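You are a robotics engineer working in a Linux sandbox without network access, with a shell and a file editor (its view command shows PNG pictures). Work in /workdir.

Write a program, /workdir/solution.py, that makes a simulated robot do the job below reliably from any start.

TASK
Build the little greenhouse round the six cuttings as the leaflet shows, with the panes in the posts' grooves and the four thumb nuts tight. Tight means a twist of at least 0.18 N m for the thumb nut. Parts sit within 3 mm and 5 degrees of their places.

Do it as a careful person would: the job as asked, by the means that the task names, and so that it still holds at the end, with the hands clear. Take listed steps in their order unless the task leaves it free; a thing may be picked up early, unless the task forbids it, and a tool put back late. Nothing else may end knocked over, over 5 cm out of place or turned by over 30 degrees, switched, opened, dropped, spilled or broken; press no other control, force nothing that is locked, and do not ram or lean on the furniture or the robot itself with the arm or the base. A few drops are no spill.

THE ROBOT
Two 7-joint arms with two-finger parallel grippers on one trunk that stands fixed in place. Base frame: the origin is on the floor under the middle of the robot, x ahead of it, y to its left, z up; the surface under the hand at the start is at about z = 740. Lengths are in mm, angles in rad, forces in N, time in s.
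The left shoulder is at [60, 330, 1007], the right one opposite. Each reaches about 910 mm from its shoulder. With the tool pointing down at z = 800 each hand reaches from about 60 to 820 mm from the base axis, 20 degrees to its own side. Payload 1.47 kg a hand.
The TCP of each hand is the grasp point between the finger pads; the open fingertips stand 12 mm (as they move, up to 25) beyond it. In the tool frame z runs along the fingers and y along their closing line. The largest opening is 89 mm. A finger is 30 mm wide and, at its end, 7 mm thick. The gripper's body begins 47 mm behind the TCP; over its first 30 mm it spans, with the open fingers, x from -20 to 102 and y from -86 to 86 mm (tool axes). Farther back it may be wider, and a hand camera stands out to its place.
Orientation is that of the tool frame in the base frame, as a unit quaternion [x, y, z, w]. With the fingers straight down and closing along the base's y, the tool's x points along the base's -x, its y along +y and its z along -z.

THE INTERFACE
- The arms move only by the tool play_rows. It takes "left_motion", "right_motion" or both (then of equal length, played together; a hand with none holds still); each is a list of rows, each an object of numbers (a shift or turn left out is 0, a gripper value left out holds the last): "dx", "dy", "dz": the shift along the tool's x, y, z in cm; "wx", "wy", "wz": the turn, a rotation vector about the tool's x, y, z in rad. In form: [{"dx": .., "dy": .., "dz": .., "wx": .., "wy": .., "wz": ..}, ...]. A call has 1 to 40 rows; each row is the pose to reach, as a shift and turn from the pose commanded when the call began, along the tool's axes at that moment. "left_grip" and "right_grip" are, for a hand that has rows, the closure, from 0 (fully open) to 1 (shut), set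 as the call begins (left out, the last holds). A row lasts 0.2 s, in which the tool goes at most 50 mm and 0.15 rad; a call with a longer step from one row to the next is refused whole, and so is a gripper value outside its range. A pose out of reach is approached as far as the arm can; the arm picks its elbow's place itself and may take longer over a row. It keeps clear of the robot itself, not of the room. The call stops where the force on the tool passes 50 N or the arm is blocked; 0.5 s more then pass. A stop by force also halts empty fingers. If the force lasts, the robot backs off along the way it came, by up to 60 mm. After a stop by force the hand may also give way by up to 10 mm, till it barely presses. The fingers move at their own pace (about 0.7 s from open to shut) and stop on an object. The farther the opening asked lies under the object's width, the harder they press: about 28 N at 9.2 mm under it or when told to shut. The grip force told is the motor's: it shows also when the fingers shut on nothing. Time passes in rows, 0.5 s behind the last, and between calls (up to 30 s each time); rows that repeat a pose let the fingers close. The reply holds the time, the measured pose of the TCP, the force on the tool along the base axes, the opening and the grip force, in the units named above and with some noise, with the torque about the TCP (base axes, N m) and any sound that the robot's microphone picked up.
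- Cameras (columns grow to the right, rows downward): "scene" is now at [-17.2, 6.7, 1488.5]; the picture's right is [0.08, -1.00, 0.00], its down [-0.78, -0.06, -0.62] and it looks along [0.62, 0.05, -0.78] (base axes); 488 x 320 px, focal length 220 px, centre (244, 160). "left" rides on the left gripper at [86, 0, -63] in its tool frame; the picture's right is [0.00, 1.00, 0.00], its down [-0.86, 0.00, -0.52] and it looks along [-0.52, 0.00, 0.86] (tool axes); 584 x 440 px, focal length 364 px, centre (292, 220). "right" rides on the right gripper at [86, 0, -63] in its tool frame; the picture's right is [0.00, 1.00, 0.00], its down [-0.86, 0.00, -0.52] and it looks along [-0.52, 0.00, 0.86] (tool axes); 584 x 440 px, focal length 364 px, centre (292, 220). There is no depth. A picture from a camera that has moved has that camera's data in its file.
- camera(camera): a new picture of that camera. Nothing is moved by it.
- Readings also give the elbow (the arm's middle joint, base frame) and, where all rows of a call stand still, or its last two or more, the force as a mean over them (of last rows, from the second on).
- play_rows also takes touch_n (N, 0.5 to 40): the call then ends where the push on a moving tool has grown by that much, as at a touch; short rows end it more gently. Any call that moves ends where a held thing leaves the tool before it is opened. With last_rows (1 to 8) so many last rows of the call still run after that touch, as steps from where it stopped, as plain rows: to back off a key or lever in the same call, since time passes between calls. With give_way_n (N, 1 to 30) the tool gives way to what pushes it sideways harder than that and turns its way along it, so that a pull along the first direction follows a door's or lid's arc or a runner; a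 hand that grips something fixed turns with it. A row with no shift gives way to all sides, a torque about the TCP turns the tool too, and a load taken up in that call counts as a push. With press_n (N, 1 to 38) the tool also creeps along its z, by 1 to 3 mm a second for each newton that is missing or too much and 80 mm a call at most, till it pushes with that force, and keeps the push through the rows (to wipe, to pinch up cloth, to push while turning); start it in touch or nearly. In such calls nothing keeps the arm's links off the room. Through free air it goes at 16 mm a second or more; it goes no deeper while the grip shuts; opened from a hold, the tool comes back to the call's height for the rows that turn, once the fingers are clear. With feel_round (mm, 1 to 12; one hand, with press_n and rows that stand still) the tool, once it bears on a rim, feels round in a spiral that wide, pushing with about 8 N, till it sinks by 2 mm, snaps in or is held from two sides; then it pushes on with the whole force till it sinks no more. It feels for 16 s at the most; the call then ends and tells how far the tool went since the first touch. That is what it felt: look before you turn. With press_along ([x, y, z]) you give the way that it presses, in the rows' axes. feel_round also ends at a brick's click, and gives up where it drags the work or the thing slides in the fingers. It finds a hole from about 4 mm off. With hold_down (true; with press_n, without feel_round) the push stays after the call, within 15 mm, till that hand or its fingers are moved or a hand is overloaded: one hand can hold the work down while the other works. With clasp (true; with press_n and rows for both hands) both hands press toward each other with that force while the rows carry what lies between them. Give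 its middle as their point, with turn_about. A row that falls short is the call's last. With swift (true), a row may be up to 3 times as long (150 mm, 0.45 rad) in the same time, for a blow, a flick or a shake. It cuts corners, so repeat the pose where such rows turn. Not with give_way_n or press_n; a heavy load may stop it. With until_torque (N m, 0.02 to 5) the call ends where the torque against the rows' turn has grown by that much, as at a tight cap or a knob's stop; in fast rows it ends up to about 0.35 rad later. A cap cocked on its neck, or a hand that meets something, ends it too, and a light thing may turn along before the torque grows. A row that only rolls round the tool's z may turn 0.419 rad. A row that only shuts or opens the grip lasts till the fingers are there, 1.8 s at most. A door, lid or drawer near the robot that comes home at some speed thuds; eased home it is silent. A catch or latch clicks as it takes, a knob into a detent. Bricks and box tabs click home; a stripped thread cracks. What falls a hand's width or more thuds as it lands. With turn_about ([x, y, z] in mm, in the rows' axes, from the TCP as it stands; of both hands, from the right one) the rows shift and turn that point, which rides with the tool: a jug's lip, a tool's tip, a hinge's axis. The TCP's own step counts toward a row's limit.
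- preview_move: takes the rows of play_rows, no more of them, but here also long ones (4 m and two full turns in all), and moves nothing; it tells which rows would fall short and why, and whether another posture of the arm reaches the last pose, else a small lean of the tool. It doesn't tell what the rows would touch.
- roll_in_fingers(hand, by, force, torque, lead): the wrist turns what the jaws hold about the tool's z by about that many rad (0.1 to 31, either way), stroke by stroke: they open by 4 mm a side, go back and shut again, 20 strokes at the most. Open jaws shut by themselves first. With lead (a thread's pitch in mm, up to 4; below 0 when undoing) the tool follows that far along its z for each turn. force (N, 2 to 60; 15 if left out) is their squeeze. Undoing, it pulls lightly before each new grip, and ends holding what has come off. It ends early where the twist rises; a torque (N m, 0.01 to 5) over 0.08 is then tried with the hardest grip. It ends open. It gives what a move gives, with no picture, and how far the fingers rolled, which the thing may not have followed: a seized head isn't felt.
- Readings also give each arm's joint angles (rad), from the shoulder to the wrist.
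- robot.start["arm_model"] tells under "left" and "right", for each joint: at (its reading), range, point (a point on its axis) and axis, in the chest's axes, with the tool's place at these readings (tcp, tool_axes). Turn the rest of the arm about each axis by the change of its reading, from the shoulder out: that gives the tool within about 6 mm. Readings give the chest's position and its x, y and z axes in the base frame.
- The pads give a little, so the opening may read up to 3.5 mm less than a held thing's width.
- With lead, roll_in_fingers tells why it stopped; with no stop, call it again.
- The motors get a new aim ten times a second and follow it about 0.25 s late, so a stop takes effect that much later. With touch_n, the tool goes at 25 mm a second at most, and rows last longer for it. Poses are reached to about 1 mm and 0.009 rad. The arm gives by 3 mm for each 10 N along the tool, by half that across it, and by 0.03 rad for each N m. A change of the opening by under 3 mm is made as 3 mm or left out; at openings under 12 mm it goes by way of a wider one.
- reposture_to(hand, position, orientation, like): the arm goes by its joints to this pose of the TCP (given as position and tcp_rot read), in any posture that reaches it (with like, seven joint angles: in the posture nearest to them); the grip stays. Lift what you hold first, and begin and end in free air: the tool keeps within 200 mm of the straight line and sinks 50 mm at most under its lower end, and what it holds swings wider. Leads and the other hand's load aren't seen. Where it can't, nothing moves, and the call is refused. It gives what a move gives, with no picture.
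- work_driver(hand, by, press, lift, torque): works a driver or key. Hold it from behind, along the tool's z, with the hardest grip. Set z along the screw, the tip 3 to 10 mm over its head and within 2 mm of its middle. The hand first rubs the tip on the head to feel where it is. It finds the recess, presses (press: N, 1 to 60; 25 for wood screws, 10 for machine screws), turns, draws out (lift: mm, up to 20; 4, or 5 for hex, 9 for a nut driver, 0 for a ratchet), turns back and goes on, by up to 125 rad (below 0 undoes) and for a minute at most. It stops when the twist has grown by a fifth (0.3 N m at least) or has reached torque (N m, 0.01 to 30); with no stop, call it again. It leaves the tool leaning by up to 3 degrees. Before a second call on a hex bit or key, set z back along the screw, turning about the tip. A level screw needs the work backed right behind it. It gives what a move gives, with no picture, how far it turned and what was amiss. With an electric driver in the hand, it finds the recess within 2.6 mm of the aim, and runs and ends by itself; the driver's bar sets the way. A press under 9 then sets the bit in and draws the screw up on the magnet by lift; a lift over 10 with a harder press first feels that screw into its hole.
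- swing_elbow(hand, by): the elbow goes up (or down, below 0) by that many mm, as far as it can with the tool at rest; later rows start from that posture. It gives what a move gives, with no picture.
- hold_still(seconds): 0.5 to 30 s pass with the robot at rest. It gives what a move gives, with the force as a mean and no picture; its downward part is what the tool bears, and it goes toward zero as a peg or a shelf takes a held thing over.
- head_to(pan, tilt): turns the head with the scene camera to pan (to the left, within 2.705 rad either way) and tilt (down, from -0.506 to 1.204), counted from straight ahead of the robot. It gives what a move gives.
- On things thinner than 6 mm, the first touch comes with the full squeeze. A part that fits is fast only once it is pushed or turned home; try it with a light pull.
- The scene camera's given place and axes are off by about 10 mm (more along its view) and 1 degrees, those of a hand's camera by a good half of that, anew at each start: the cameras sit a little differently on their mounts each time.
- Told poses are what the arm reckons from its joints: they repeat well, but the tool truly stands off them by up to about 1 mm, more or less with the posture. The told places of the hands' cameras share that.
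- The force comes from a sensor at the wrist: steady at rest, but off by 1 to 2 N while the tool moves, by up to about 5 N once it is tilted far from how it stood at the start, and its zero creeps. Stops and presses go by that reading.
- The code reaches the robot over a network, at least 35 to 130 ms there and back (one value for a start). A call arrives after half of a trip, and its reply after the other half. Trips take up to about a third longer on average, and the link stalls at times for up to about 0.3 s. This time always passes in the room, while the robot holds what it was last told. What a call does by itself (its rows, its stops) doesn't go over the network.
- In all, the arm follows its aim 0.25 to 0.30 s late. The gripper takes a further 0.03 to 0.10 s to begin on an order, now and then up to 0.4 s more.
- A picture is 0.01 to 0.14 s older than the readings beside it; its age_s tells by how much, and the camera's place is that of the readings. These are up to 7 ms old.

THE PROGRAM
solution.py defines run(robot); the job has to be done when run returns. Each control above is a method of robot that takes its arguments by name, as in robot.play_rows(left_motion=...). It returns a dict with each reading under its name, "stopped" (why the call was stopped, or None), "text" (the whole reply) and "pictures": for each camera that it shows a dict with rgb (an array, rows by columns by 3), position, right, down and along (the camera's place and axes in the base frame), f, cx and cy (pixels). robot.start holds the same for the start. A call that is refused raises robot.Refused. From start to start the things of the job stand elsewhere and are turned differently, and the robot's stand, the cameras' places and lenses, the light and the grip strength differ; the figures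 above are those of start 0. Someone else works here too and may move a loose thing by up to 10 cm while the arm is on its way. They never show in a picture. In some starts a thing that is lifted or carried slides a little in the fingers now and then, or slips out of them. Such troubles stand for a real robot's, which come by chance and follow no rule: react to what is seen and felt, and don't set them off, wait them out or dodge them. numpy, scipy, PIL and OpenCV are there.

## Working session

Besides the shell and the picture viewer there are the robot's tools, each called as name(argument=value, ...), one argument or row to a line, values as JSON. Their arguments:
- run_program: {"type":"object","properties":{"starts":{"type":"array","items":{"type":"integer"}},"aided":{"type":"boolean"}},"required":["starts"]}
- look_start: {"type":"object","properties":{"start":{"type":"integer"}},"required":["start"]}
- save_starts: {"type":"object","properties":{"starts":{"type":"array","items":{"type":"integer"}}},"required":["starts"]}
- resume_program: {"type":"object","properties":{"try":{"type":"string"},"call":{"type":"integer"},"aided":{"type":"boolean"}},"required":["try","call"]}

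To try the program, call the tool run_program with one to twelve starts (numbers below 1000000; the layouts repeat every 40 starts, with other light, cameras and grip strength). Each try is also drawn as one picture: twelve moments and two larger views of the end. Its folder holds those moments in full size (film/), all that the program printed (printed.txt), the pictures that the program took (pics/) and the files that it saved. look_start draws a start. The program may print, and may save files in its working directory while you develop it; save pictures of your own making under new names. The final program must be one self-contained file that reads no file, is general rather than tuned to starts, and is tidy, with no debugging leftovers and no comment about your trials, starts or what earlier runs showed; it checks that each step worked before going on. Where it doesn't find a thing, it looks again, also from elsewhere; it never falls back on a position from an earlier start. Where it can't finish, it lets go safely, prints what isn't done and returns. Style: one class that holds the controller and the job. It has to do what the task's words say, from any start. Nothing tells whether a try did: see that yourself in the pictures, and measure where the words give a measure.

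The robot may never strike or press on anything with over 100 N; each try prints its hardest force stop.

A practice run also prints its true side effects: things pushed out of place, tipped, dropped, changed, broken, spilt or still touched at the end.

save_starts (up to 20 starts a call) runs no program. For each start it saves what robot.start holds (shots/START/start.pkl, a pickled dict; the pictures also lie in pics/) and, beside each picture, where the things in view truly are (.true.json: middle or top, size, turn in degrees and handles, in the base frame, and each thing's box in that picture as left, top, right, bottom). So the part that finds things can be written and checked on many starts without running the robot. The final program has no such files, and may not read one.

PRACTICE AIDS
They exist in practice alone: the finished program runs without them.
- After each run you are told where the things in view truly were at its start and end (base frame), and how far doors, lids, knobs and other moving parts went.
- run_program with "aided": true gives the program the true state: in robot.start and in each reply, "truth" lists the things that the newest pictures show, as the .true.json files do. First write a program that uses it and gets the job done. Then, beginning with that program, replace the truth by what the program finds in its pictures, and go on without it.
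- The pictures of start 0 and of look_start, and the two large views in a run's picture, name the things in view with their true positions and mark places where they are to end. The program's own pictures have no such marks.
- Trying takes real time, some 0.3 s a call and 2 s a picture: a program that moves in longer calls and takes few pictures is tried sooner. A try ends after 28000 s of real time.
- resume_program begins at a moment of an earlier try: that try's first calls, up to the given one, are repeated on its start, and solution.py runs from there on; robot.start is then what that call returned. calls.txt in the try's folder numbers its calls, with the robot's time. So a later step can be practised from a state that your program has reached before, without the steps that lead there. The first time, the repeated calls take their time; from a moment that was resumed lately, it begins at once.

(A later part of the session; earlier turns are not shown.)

```bash
cd /workdir; sed -n 1,660p src/e_job.py | cut -c1-200 | head -c 29500
```

```text
# ---------------------------------------------------------------- the controller and the job

class Setback(Exception):
    """A step didn't work out."""


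def new_part(sort, pose, seat=None):
    return SimpleNamespace(kind=sort, pose=pose, seat=seat, lost=False, parked=0, in_hand=None, as_taken=None, width=None)


def over_board(things):
    return things[things[:, 0, 2] + extents(things)[:, 2] > BOARD_Z + 2]


def astray(base, goal):
    """How far the base's rods are from where they would be at the goal."""
    rods = [(x, y, 0) for x, y in CORNERS]
    return norm((carry(base, rods) - carry(goal, rods))[:, :2], axis=1).max()


def swept(sort, T, way):
    """The room that a part takes up while it is shifted that way."""
    return moved([at(*shift) @ T for shift in np.linspace((0, 0, 0), way, 2 + int(norm(way) / 8))], sort.solid)


def lies_flat(part):
    return part.kind in PANES and abs(part.pose[2, 1]) > 0.7


def board_goal(pose, cost):
    return SimpleNamespace(pose=pose, seat=None, above=LIFT, cost=cost)


class Greenhouse:
    """Moves the arms, keeps track of the parts and builds the greenhouse."""

    def __init__(self, robot):
        self.robot = robot
        self.now = robot.start
        self.mount = {hand: at() for hand in SIDES}
        self.balance = {hand: 1.0 for hand in SIDES}
        self.opening = {hand: OPEN for hand in SIDES}
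        self.held = {hand: None for hand in SIDES}
        self.base = self.base_home = self.board = None
        self.keep_free = solid()
        self.parts = []
        self.holders = []
        self.failed = {hand: [] for hand in SIDES}
        self.upset = False
        self.fixtures = solid((250, 1200, -1500, 1500, 0, 955))
        self.random = np.random.default_rng(0)

    # ------------------------------------------------------------ where things are

    def tcp(self, hand):
        T = at(*self.now[hand + '_position'])
        T[:3, :3] = Rotation.from_quat(self.now[hand + '_tcp_rot']).as_matrix()
        return T

    def roll(self, hand):
        return SIDES[hand] * np.degrees(self.now[hand + '_joint angles'][6])

    def winding(self, hand):
        """How far the upper arm has turned round itself; the farther, the sooner the shoulder meets its limit."""
        return abs(np.degrees(self.now[hand + '_joint angles'][2]))

    def pose(self, part):
        return part.pose if part.seat is None else self.base @ part.seat

    def loose(self, sort):
        return [part for part in self.parts if part.kind is sort and part.seat is None]

    def free_seats(self, sort):
        return [seat for seat in sort.seats if not any(part.seat is seat for part in self.parts)]

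    def solids(self, *but, opaque=False):
        """The parts, apart from those named and those in a hand."""
        but += tuple(self.held.values())
        return joined(*[moved(self.pose(part), part.kind.solid) for part in self.parts
                        if not any(part is other for other in but) and not (opaque and part.kind in PANES)])

    def obstacles(self, *but, squeeze=0.0):
        base = solid() if self.base is None else moved(self.base, BASE.solid)
        return joined(self.fixtures, base, shrunk(self.solids(*but), squeeze))

    def blockers(self, *but):
        """What may hide a part from a camera."""
        return joined(moved(self.base, BASE.solid), self.solids(*but, opaque=True))

    def body(self, hand):
        """The gripper with what it holds, in the tool's frame."""
        part = self.held[hand]
        if part is None:
            return gripper(self.opening[hand])
        return joined(gripper(part.width), moved(part.in_hand, part.kind.solid))

    # ------------------------------------------------------------ moving

    def call(self, control, **arguments):
        """Uses one of the robot's controls and keeps its readings."""
        try:
            reply = getattr(self.robot, control)(**arguments)
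        except self.robot.Refused as why:
            raise Setback(f'{control} was refused: {why}') from why
        if control != 'camera':
            self.now = reply
        return reply

    def play(self, hand, poses, start=None, opening=None, **options):
        """Takes the tool through the poses; returns why it was stopped, or None."""
        if opening is not None:
            self.opening[hand] = opening
            options[hand + '_grip'] = float(np.clip(1 - opening / OPEN, 0, 1))
        poses, start, stopped = list(poses), self.tcp(hand) if start is None else start, None
        while poses and not stopped:
            back, rows = inv(start), []
            while poses and len(rows) < 40 and (not rows or norm(turn_of(back @ poses[0])) < 2.6):
                start = poses.pop(0)
                values = np.r_[carry(back, start[:3, 3]) / 10, turn_of(back @ start)]
                rows.append(dict(zip(('dx', 'dy', 'dz', 'wx', 'wy', 'wz'), values.tolist())))
            stopped = self.call('play_rows', **{hand + '_motion': rows}, **options)['stopped']
        part = self.held[hand]
        if part is not None and ('left the tool' in (stopped or '') or self.now[hand + '_grip_width'] < part.width - 8):
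            self.held[hand], part.pose, part.lost = None, self.tcp(hand) @ part.in_hand, True
            log('SLIP', part.kind.name, part.pose[:3, 3], 'since', self.now['clock'] - DEV.t_shut, 'from', DEV.p_shut)  #D
            raise Setback(f'a {part.kind.name} slipped out')
        return stopped

    def shift(self, hand, way, stride=20.0, start=None, **options):
        """Moves the tool in a straight line without turning it."""
        start = self.tcp(hand) if start is None else start
        count = int(np.ceil(norm(way) / stride))
        return self.play(hand, [at(*(np.multiply(way, k / count))) @ start for k in range(1, count + 1)], start, **options)

    def nudge(self, hand, now, goal, point, stride=10.0, **options):
        """Brings a point of the tool's frame nearest to its place at the goal, in the arm's own whole steps."""
        first, last = (Rotation.from_matrix(T[:3, :3]).as_euler('ZYX', degrees=True) for T in (now, goal))
        turns = np.round(2 * wrap(last - first)) / 2

        def pose(share, way):
            return step(now[:3, 3] + share * way, Rotation.from_euler('ZYX', first + share * turns, degrees=True).as_rotvec())

        way = np.round(carry(goal, point) - carry(pose(1, np.zeros(3)), point))
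        count = int(np.ceil(max(norm(way) / stride, norm(turns) / 4)))
        return self.play(hand, [pose(min(1, (k + 1) / count), way) for k in range(count + 1)], now, **options) if count else None

    def set_fingers(self, hand, opening):
        self.play(hand, [self.tcp(hand)] * 2, opening=opening)
        return self.now[hand + '_grip_width']

    def harm(self, hand, poses, things):
        """How much would come of it if the held part slipped out along these poses of the tool."""
        part = self.held[hand]
        poses = poses @ part.in_hand
        middles, lowest = poses[:, :2, 3] + part.kind.top / 2 * poses[:, :2, 2], bottoms(poses, part.kind.solid)
        reach, tops = extents(things)[:, :2] + 10, things[:, 0, 2] + extents(things)[:, 2]
        below = (abs(middles[:, None] - things[:, 0, :2]) < reach).all(2) & (tops < lowest[:, None] + 5)
        floors = np.where(below, tops, TABLE_Z).max(1)
        brink = np.exp(-np.maximum(middles[:, 0] - self.board[0][0], -40) / 50)
        return (0.3 + 3 * brink + (lowest - floors) / 40 * (1 + 8 * brink) + 2 * (floors > BOARD_Z + 1)).sum()

    def low_ways(self, hand, start, goal, things, tight):
        """Ways that keep the held part low, the most harmless first; it clears things even if it slides in the fingers."""
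        part, body, direct = self.held[hand], self.body(hand), glide(hand, start, goal, 26, 6.5, self.roll(hand))
        ways = []

        def snags(poses):
            slid = moved(at(z=-part.kind.slide) @ poses @ part.in_hand, part.kind.solid)
            return gaps(slid, over_board(things), 5).reshape(len(poses), -1).min(1) < 3

        low, high = np.sort([start[:2, 3], goal[:2, 3]], axis=0) + [(-60, -60), (150, 60)]
        for k in range(40):
            via = direct[self.random.integers(len(direct))].copy()
            via[:2, 3] = self.random.uniform(low, high) if k else via[:2, 3]
            line = np.concatenate([[start], glide(hand, start, via, 25, 6, self.roll(hand)), glide(hand, via, goal, 25, 6, None)])
            line[1:-1, 2, 3] += BOARD_Z + 16 - bottoms(line[1:-1], body)
            todo = np.arange(1, len(line) - 1)
            for _ in range(24):
                todo = todo[tight(line[todo]) | snags(line[todo])] if len(todo) else todo
                line[todo, 2, 3] += 10
            index = np.arange(len(line))
            line[:, 2, 3] = (line[:, 2, 3] - 50 * np.maximum(abs(index - index[:, None]) - 1, 0)).max(1)
            line = [start, *line, goal]
            rows = np.concatenate([np.linspace(A, B, 1 + int(apart(A, B) / 26), endpoint=False) for A, B in zip(line, line[1:])])
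            ways.append((self.harm(hand, rows, things), line[1:-1]))
        return [way for _, way in sorted(ways, key=lambda way: way[0])]

    def route(self, hand, start, goal):
        """Poses that lead to the goal within reach and clear of everything, or None."""
        body, things, empty = self.body(hand), self.obstacles(), self.held[hand] is None
        room = [gap(moved(T, body), things) for T in (start, goal)]
        spare_now, bend_now, _ = np.ravel(arm_state(hand, start))

        def tight(poses):
            need = np.minimum(*[min(0.6 * clear, clear - 1) + 0.15 * norm(poses[:, :2, 3] - T[:2, 3], axis=1)
                                for T, clear in zip((start, goal), room)])
            return gaps(moved(poses, body), things, 15).reshape(len(poses), -1).min(1) < np.minimum(need, 14)

        def passable(poses):
            spare, bend, _ = arm_state(hand, poses)
            return spare.min() >= min(1, spare_now - 1) and bend.min() >= min(15, bend_now - 3) and not tight(poses).any()

        def ways():
            if empty or apart(start, goal) < 130:
                yield []
            if not empty:
                yield from self.low_ways(hand, start, goal, things, tight)
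            for height, lean in itertools.product([*range(820, 1000, 22), 1040, 1100], (False, True)):
                yield [raised(hand, T, height, lean) for T in (start, goal)]
            for lean in (False, True) * 60:
                height = self.random.uniform(850, 1130)
                yield [raised(hand, T, height - self.random.uniform(0, 60), lean, *self.random.uniform((0, -80), (120, 80)))
                       for T in (start, goal)]

        for way in ways():
            stations = [start, *way, goal]
            legs = [(A, B, self.roll(hand) if i < 2 else None)
                    for i, (A, B) in enumerate(zip(stations, stations[1:])) if B is goal or not np.allclose(A, B)]
            if passable(np.concatenate([glide(hand, A, B, 8, 2.5, roll) for A, B, roll in legs])):
                legs = [glide(hand, A, B, *((45, 7.5) if empty else (26, 6.5)), roll) for A, B, roll in legs]
                empty or self.dev_route(hand, start, goal, way, np.concatenate(legs), things)  #D
                return [T for leg in legs for T in [*leg, *leg[-1:]][:None if len(leg) > 2 else -1]] + [goal]
        return None

    def travel(self, hand, goal, opening=None):
        """Takes the tool to the goal round whatever is in the way, with the other hand aside."""
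        self.rest(*(other for other in SIDES if other != hand))
        if self.held[hand] is None and self.winding(hand) > 55 and apart(self.tcp(hand), goal) > 70:
            self.rest(hand)
        self.go(hand, goal, opening)

    def headroom(self, hand):
        """How far the hand has to rise straight up for its part to be free of the board, rods, grooves and pockets."""
        part, things = self.held[hand], self.obstacles()
        if part is None:
            return 0
        body = moved(self.tcp(hand) @ part.in_hand, shrunk(part.kind.solid, 1.5))
        for z in range(0, 200, 3):
            if (gap(moved([at(z=z - 12), at(z=z)], body), things) > 0
                    and gap(moved(at(z=z - part.kind.slide), body), over_board(things)) > 0):
                return z
        return int(LIFT)

    def go(self, hand, goal, opening=None):
        """Takes the tool to the goal by a clear way; the fingers open on the way if there is room for that."""
        wider = opening is not None and opening > self.opening[hand]
        if wider and gap(moved(self.tcp(hand), gripper(opening)), self.obstacles()) < 2:
            self.go(hand, goal)
            return self.set_fingers(hand, opening)
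        if opening is not None:
            self.opening[hand] = opening
        rise = self.headroom(hand)
        poses = self.route(hand, at(z=rise) @ self.tcp(hand), goal)
        if poses is None and self.tcp(hand)[2, 3] < 1000 and reaches(hand, goal):
            rise += 60
            poses = self.route(hand, at(z=rise) @ self.tcp(hand), goal)
        lift = [at(z=z) @ self.tcp(hand) for z in [*range(6, rise, 6), rise, rise] if rise]
        stopped = 'no clear way' if poses is None else self.play(hand, lift + poses, opening=opening)
        if apart(self.tcp(hand), goal) > 10 or norm(turn_of(inv(goal) @ self.tcp(hand))) > 0.06:
            self.failed[hand].append((goal, 8))
            log('  short', goal[:3, 3], goal[:3, 2], goal[:3, 0], np.ravel(arm_state(hand, goal)), (inv(goal) @ self.tcp(hand))[:3, 3], np.degrees(turn_of(inv(goal) @ self.tcp(hand))), np.degrees(self
            if poses:
                poses = lift + poses
                passed = int(np.argmin([apart(T, self.tcp(hand)) for T in poses]))
                self.play(hand, glide(hand, self.tcp(hand), poses[max(0, passed - 2)], 20, 4, self.roll(hand)))
                if not stopped:
                    self.get_free(hand)
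            raise Setback(f'the {hand} hand did not arrive ({stopped or "out of reach"})')

    def get_free(self, hand):
        """Brings a wrist that is hemmed in by the trunk or the other shoulder forward, as far as there is room."""
        start, body, things = self.tcp(hand), self.body(hand), self.obstacles()
        if carry(start, -WRIST_TO_TCP * UP)[0] > 280:
            return
        for turn, x, z in itertools.product((20, 10, 0), (30, 0), (20, 0, 40)):
            goal = at(x, 0, z) @ about(start[:3, 3], rot('y', turn)) @ start
            poses = glide(hand, start, goal, 10, 3, self.roll(hand))
            if reaches(hand, goal) and gap(moved(poses, body), things) > min(2, gap(moved(start, body), things) - 0.5):
                log('  get free', turn, x, z)  #D
                self.play(hand, poses)
                return

    def rest(self, *hands):
        """Puts hands aside, out of the other's way and of the scene camera's view, and unwinds their shoulders."""
        for hand in hands:
            home = at(330, 500 * SIDES[hand], 1080) @ DOWN
            if apart(self.tcp(hand), home) > 20:
                self.go(hand, home)
            if self.winding(hand) > 20:
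                log('  unwind', hand, np.degrees(self.now[hand + '_joint angles']))  #D
                self.call('reposture_to', hand=hand, position=self.now[hand + '_position'],
                          orientation=self.now[hand + '_tcp_rot'], like=REST_POSTURE)

    # ------------------------------------------------------------ looking

    def snap(self, hand):
        """A picture from the hand's camera; its tool is the most exact reading of the tool's pose."""
        view = make_view(self.call('camera', camera=hand)['pictures'][hand], self.mount[hand], self.balance[hand])
        view.tool = view.told @ inv(LENS)
        view.fingers = moved(view.tool, fingers(self.now[hand + '_grip_width']))
        self.dev_view(hand, view)  #D
        return view

    def viewpoint(self, hand, point, distance, turn, slant):
        """A pose of the tool from which its camera sees the point, leaning no more than it must; or None.

        With no slant the camera looks straight down; with the camera's own slant the fingers do.
        """
        toward, things = at(*point) @ rot('z', bearing(point - SHOULDERS[hand])), self.obstacles()
        for tilt, more in itertools.product((0, 10, -10, 20, -20, 30, 40), (0, 30, 60)):
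            T = toward @ rot('y', -tilt) @ rot('z', turn) @ rot('y', slant) @ at(z=distance + more) @ NADIR @ inv(LENS)
            if reaches(hand, [T, T @ at(z=10)]) and gap(moved(T, gripper(OPEN)), things) > 15:
                return T
        return None

    def look(self, hand, point, distance, turns=(0,), slant=0.0):
        """Pictures of the point with the camera turned these ways, as far as the hand gets there."""
        views = []
        for turn in turns:
            T = self.viewpoint(hand, np.array(point, float), distance, turn, slant)
            try:
                if T is not None:
                    self.travel(hand, T, OPEN)
                    views.append(self.snap(hand))
            except Setback:
                pass
        return views

    def look_down(self, hand, part):
        return self.look(hand, middle_of(part.kind, part.pose), 220, (0, 70, -70))

    def look_round(self, point, distance):
        """Pictures of the point from five sides, by the hand that gets round it best; sides that hide it are left out."""
        blockers, tours = shrunk(self.blockers(), 2), []
        for hand in sorted(SIDES, key=lambda hand: norm(point - SHOULDERS[hand])):
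            poses = {turn: self.viewpoint(hand, point, distance, turn, SLANT) for turn in range(-132, 133, 22)}
            turns = [turn for turn, T in poses.items() if T is not None]
            free = [turn for turn in turns if not hidden((poses[turn] @ LENS)[:3, 3], point[None], blockers, 0)[0]]
            tours += [(hand, free, min(len(free), 10)), (hand, turns, min(len(turns), 10) / 4)]
        hand, turns, _ = max(tours, key=lambda tour: tour[2])
        chosen = np.unique(np.round(np.linspace(0, len(turns) - 1, min(5, len(turns)))))
        return self.look(hand, point, distance, [turns[int(k)] for k in chosen], SLANT)

    def spot(self):
        """The base's rough place, from the scene camera."""
        self.rest(*SIDES)
        for pan, tilt in ((0, 0.85), (0.3, 0.8), (-0.3, 0.8), (0, 0.65), (0, 1.0)):
            self.call('head_to', pan=pan, tilt=tilt)
            yield from spot_base(make_view(self.call('camera', camera='scene')['pictures']['scene'], at()))

    def sight_base(self, views, near):
        """The base's pose and its support, from anywhere round a rough place."""
        top = BASE.edges if self.free_seats(ROOF) else carried(ROOF.seats[0], ROOF.edges)
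        T = top_guesses(views, top, near[:2, 3] - 230, near[:2, 3] + 230, range(-12, 13, 2), 2.0, 1)[0]
        return fit(views, top, T, (20, 20, 20, 3, 3, 3), solid())

    def calibrate(self, hand):
        """Finds how the hand's camera sits on its mount, and with that the base; returns the pictures."""
        for rough in self.spot() if self.base is None else [self.base] * 2:
            views = self.look(hand, carry(rough, BASE_TOP * UP), 400, (0, -100, -50, 50, 100))
            sightings = [(view, *self.sight_base([view], rough)) for view in views]
            sightings = [(view, T) for view, T, support in sightings if support > 0.3]
            if len(sightings) >= 3:
                mount, base, scatter = solve_mount(*zip(*sightings))
                log('calibrate', hand, len(sightings), scatter, base[:3, 3])  #D
                if scatter < 2.5:
                    self.mount[hand], self.base = mount, levelled(base, BOARD_Z)
                    for view in views:
                        view.pose = view.told @ mount
                    self.balance[hand] = white_balance(views, self.base)
                    views[0].image *= self.balance[hand]
                    return views[:1]
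        raise Setback('the base was not found')

    def scan(self, hand, distance, spots):
        return [view for x, y in spots
                for view in self.look(hand, carry(self.base_home, (x, y * SIDES[hand], BASE_TOP)), distance)]

    def survey(self):
        """Finds the base, the board, the leaflet and all the parts."""
        views = []
        for hand in SIDES:
            views += self.calibrate(hand)
            self.base_home = self.base
            views += self.scan(hand, 400, ((-110, 40), (-90, 230), (-90, 430), (110, 430), (110, 230)))
        low, high, leaflet = survey_board(views, self.base)
        self.board, self.fixtures = (low, high), joined(leaflet, furniture(low, high))
        log('board', low - self.base[:2, 3], high - self.base[:2, 3], carry(inv(self.base), leaflet[0, 0] - leaflet[0, 1] * 74 - leaflet[0, 3] * 107.5), leaflet[0, 4, 1])  #D
        self.find_missing(views)
        for pane in self.loose(SHORT_PANE) + self.loose(LONG_PANE):
            holders = [block(8, 10, 0, HOLDER_TOP + 3, side * pane.kind.solid[0, 4, 0] * 2 / 3) for side in (1, -1)]
            self.fixtures = joined(self.fixtures, moved(pane.pose, solid(*holders)))
            self.holders.append(levelled(pane.pose, BOARD_Z))

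    def missing(self, sort):
        return len(sort.seats) - sum(part.kind is sort for part in self.parts)

    def add(self, sort, T):
        """Takes a sighting for a missing part if nothing else is known to be there."""
        middle = moved(T, solid(block(1, 1, sort.top / 2, sort.top / 2)))
        twins = [moved(self.pose(part), part.kind.solid[:2]) for part in self.parts if part.kind.colour == sort.colour]
        clear = gap(middle, joined(*twins)) > 3 and gap(middle, self.obstacles()) > -4
        self.missing(sort) and log('  add', sort.name, clear, T[:3, 3] - self.base[:3, 3], tilt_of(T), self.dev_error(sort, T))  #D
        if self.missing(sort) and clear:
            self.parts.append(new_part(sort, T))

    def alike(self, sort):
        """The known things that could be taken for that sort: those of its colour, or else all with straight edges."""
        if sort.colour:
            return joined(*[moved(self.pose(part), sort.solid) for part in self.parts if part.kind is sort])
        bodies = [moved(self.pose(part), part.kind.solid[:2]) for part in self.parts]
        return joined(self.fixtures[:1], moved(self.base, BASE.solid[:1]), *bodies)

    def find(self, sorts, views, low, high, floors=(0,)):
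        """Adds the missing parts that the views show between low and high; looks closer at tumbled ones."""
        for sort in [sort for sort in sorts if self.missing(sort) and not (sort in PANES and self.holders)]:
            for T, support in standing(views, sort, low, high, self.alike(sort), self.blockers(), len(floors) > 1):
                on_board = (T[:2, 3] > self.board[0] + 3).all() and (T[:2, 3] < self.board[1] - 3).all()
                support > 0.25 and self.missing(sort) and log('  standing', sort.name, support, on_board)  #D
                if support > sort.enough and (on_board or sort not in (POT, NUT)):
                    self.add(sort, T)
        for sort in sorts:
            seen = []
            while self.missing(sort) and len(seen) < (6 if sort.colour else 3):
                places = (colour_guesses(views, sort, low, high, self.alike(sort), self.blockers(), floors) if sort.colour else
                          [middle_of(sort, T) for _, T in fallen_guesses(views, sort, low, high, self.alike(sort))])
                places = [place for place in places if all(norm(place - other) > 25 for other in seen)
                          and gap(moved(at(*place), solid(block(1, 1, 0, 1))), self.fixtures) > -4]
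                if not places:
                    break
                seen.append(places[0])
                self.study(sort, places[0])

    def study(self, sort, place):
        """Looks closely for a missing part near the place that may lie any way."""
        views = self.look_round(place, 300 if sort in (*PANES, ROOF) else 230)
        self.dev_study(sort, place, views)  #D
        if len(views) >= 2:
            known, blockers = self.alike(sort), self.blockers()
            T, support, like = (fit_tumbled(views, sort, place, known, blockers, self.random) if sort.colour else
                                fit_fallen(views, sort, place, known, blockers))
            other = turned_over(views, T, blockers) if sort is NUT else None
            T = T if other is None else other
            log('  study', sort.name, len(views), place - self.base[:3, 3], support, like)  #D
            if support > 0.3 and like > 0.2:
                self.add(sort, levelled(T, BOARD_Z) if tilt_of(T) < 4 and abs(T[2, 3] - BOARD_Z) < 3 else T)

    def find_missing(self, views=()):
        """Searches the whole board for missing parts, from nearer if these views don't show them."""
        order = (ROOF, POST, LONG_PANE, SHORT_PANE, POT, NUT)
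        low, high = self.board[0] - 45, self.board[1] + 95
        low[1] -= 50
        if views:
            self.find(order, views, low, high)
        if any(map(self.missing, order)):
            spots = [(x, y) for x in (-150, -10) for y in (70, 240, 410)] + [(150, 410), (150, 260)]
            spots = spots + self.random.uniform(-30, 30, 2)
            self.find(order, self.scan('left', 320, spots) + self.scan('right', 320, spots), low, high, FLOORS)

    def find_lost(self):
        """Looks for each part that was not where it was thought to be, first round about that place."""
        self.dev_refind()  #D
        for part in [part for part in self.parts if part.lost]:
            self.parts = [other for other in self.parts if other is not part]
            place = np.r_[part.pose[:2, 3], BOARD_Z + 20]
            views = self.look_round(place, 340)
            self.dev_study(part.kind, place, views)  #D
            self.find_at_seats(part.kind, views, place)
            self.find([part.kind], views, place[:2] - 170, place[:2] + 170, FLOORS)
            if self.missing(part.kind):
                self.find_missing()

    def find_at_seats(self, sort, views, place):
        """Adds a missing part that has come to rest in or just over a seat near the place."""
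        for seat in self.free_seats(sort):
            goal = self.base @ seat
            near = seeing(views, carry(goal, sort.top * UP))
            if near and norm(goal[:2, 3] - place[:2]) < 40 and self.missing(sort):
                T, support = fit_seated(near, sort, goal, self.solids(opaque=True))
                log('  at seat', sort.name, support, (inv(goal) @ T)[:3, 3], np.degrees(turn_of(inv(goal) @ T)))  #D
                if support > sort.enough:
                    self.parts.append(new_part(sort, T, seat if sort is not NUT and sits(inv(goal) @ T) else None))

    def measure_part(self, part, views, enough=0.22):
        """Refines the pose of a loose part that should be in view.

        The last view has to show it too, unless that sees it edge on or through a pane, which may glare.
        """
        other = turned_over(views, part.pose, self.blockers(part)) if part.kind is NUT else None
        if other is not None:
            part.pose = other
            raise Setback('a thumb nut lies the other way up')
        upright = tilt_of(part.pose) < 3
        slack = (4, 4, 0.5, 0.5, 0.2, 5) if upright else (3, 3, 3, 4, 4, 4)
        edges = part.kind.edges if upright else part.kind.fallen
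        T, support = fit(views, edges, part.pose, slack, self.blockers(part), (12, 8, 5, 3, 2))
        last = fit(views[-1:], edges, T, slack, self.blockers(part), (3,))[1]
        veiled = hidden(views[-1].pose[:3, 3], carry(T, edges[:, :3]), self.solids(part), 0).mean() > 0.4
        log('  measure', part.kind.name, support, last, veiled, (T - part.pose)[:3, 3], self.dev_error(part.kind, T))  #D
        self.dev_draw('measure', views[-1], [(edges, T)])  #D
        if support < enough or apart(T, part.pose) > 8 or last < enough and not (veiled or lies_flat(part)):
            part.lost = True
            raise Setback(f'a {part.kind.name} is not where it was')
        part.pose = T

    def measure_grip(self, hand, view, slack=None):
        """Refines where the held part sits in the fingers."""
        part = self.held[hand]
        old = part.in_hand  #D
        part.in_hand = fit_held(view, part.kind, part.in_hand, slack or part.kind.play)[0]
        log('  grip', part.kind.name, (part.in_hand @ inv(old))[:3, 3], np.degrees(turn_of(part.in_hand @ inv(old))))  #D

    def measure_pane(self, hand, near):
        """Holds the pane over bare board on its way to that pose of the tool, and refines where it sits in the fingers."""
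        part, things, here = self.held[hand], self.obstacles(), (self.tcp(hand) - near)[:3, 3]
        moves = np.array([*itertools.product(*[range(-300, 301, 20)] * 2, (0, -50, -100), (0, 30, -30, 60, -60))])
        detours = norm(moves[:, :3] - here, axis=1) + 1.3 * norm(moves[:, :3], axis=1) + 2 * abs(moves[:, 3])
        for x, y, z, turn in moves[np.argsort(detours)[:6000]]:
            T = at(x, y, z) @ about(near[:3, 3], rot('z', turn)) @ near
            eye, (corners, out) = (T @ LENS)[:3, 3], pane_end(T, part.kind, part.in_hand)
            rays = np.vstack([corners + way * out for way in np.arange(-8, 15, 4)]) - eye
            spots = eye + rays * (BOARD_Z + 1 - eye[2]) / rays[:, 2:]
 
```

```bash
cd /workdir; cat runs/061_start48{1,6,9}/printed.txt | cut -c1-200 | uniq -c | head -70; ls runs/061_start481/pics | wc -l;  ls runs/061_start486/pics | wc -l
```

```text
      1 Setback: a cutting is not where it was
     16 Setback: a cutting was not found
      1 Stopped: a cutting was not found
      1 Not done: 1 x cutting
      1 Not done: 4 x post
      1 Not done: 2 x short pane
      1 Not done: 2 x long pane
      1 Not done: 1 x roof
      1 Not done: 4 x thumb nut
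      1 Traceback (most recent call last):
      1   File "<frozen runpy>", line 203, in _run_module_as_main
      1   File "<frozen runpy>", line 88, in _run_code
      1   File "solution.py", line 2447, in run
      1     stage()
      1     ~~~~~^^
      1   File "solution.py", line 1532, in survey
      1     self.find_missing(views)
      1     ~~~~~~~~~~~~~~~~~^^^^^^^
      1   File "solution.py", line 1593, in find_missing
      1     self.find(order, views, low, high)
      1     ~~~~~~~~~^^^^^^^^^^^^^^^^^^^^^^^^^
      1   File "solution.py", line 1573, in find
      1     self.study(sort, places[0])
      1     ~~~~~~~~~~^^^^^^^^^^^^^^^^^
      1   File "solution.py", line 1581, in study
      1     fit_fallen(views, sort, place, known, blockers))
      1     ~~~~~~~~~~^^^^^^^^^^^^^^^^^^^^^^^^^^^^^^^^^^^^^
      1   File "solution.py", line 1060, in fit_fallen
      1     for score, T in fallen_guesses(views, sort, place[:2] - 130, place[:2] + 130, known)[:5]:
      1                     ~~~~~~~~~~~~~~^^^^^^^^^^^^^^^^^^^^^^^^^^^^^^^^^^^^^^^^^^^^^^^^^^^^^^
      1   File "solution.py", line 1051, in fallen_guesses
      1     scores = edginess(seeing(views, (a + b) / 2), points, sort.wire[:, 3:6] @ axes)
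      1   File "solution.py", line 995, in edginess
      1     return (total / np.maximum(count, 3)).mean(1)
      1            ~~~~~~~~~~~~~~~~~~~~~~~~~~~~~~~~~~~^^^
      1     rcount = _count_reduce_items(arr, axis, keepdims=keepdims, where=where)
      1     items *= arr.shape[mu.normalize_axis_index(ax, arr.ndim)]
      1                        ~~~~~~~~~~~~~~~~~~~~~~~^^^^^^^^^^^^^^
      1 numpy.exceptions.AxisError: axis 1 is out of bounds for array of dimension 0
      1 Setback: a cutting slipped out
      1 Setback: a post slipped out
      1 Setback: the right hand did not arrive (no clear way)
      1 Setback: the base is not where it was
      1 Setback: a thumb nut slipped out
      1 Setback: the work makes no headway
      1 Stopped: the work makes no headway
      1 Not done: 1 x thumb nut
1858
78
```

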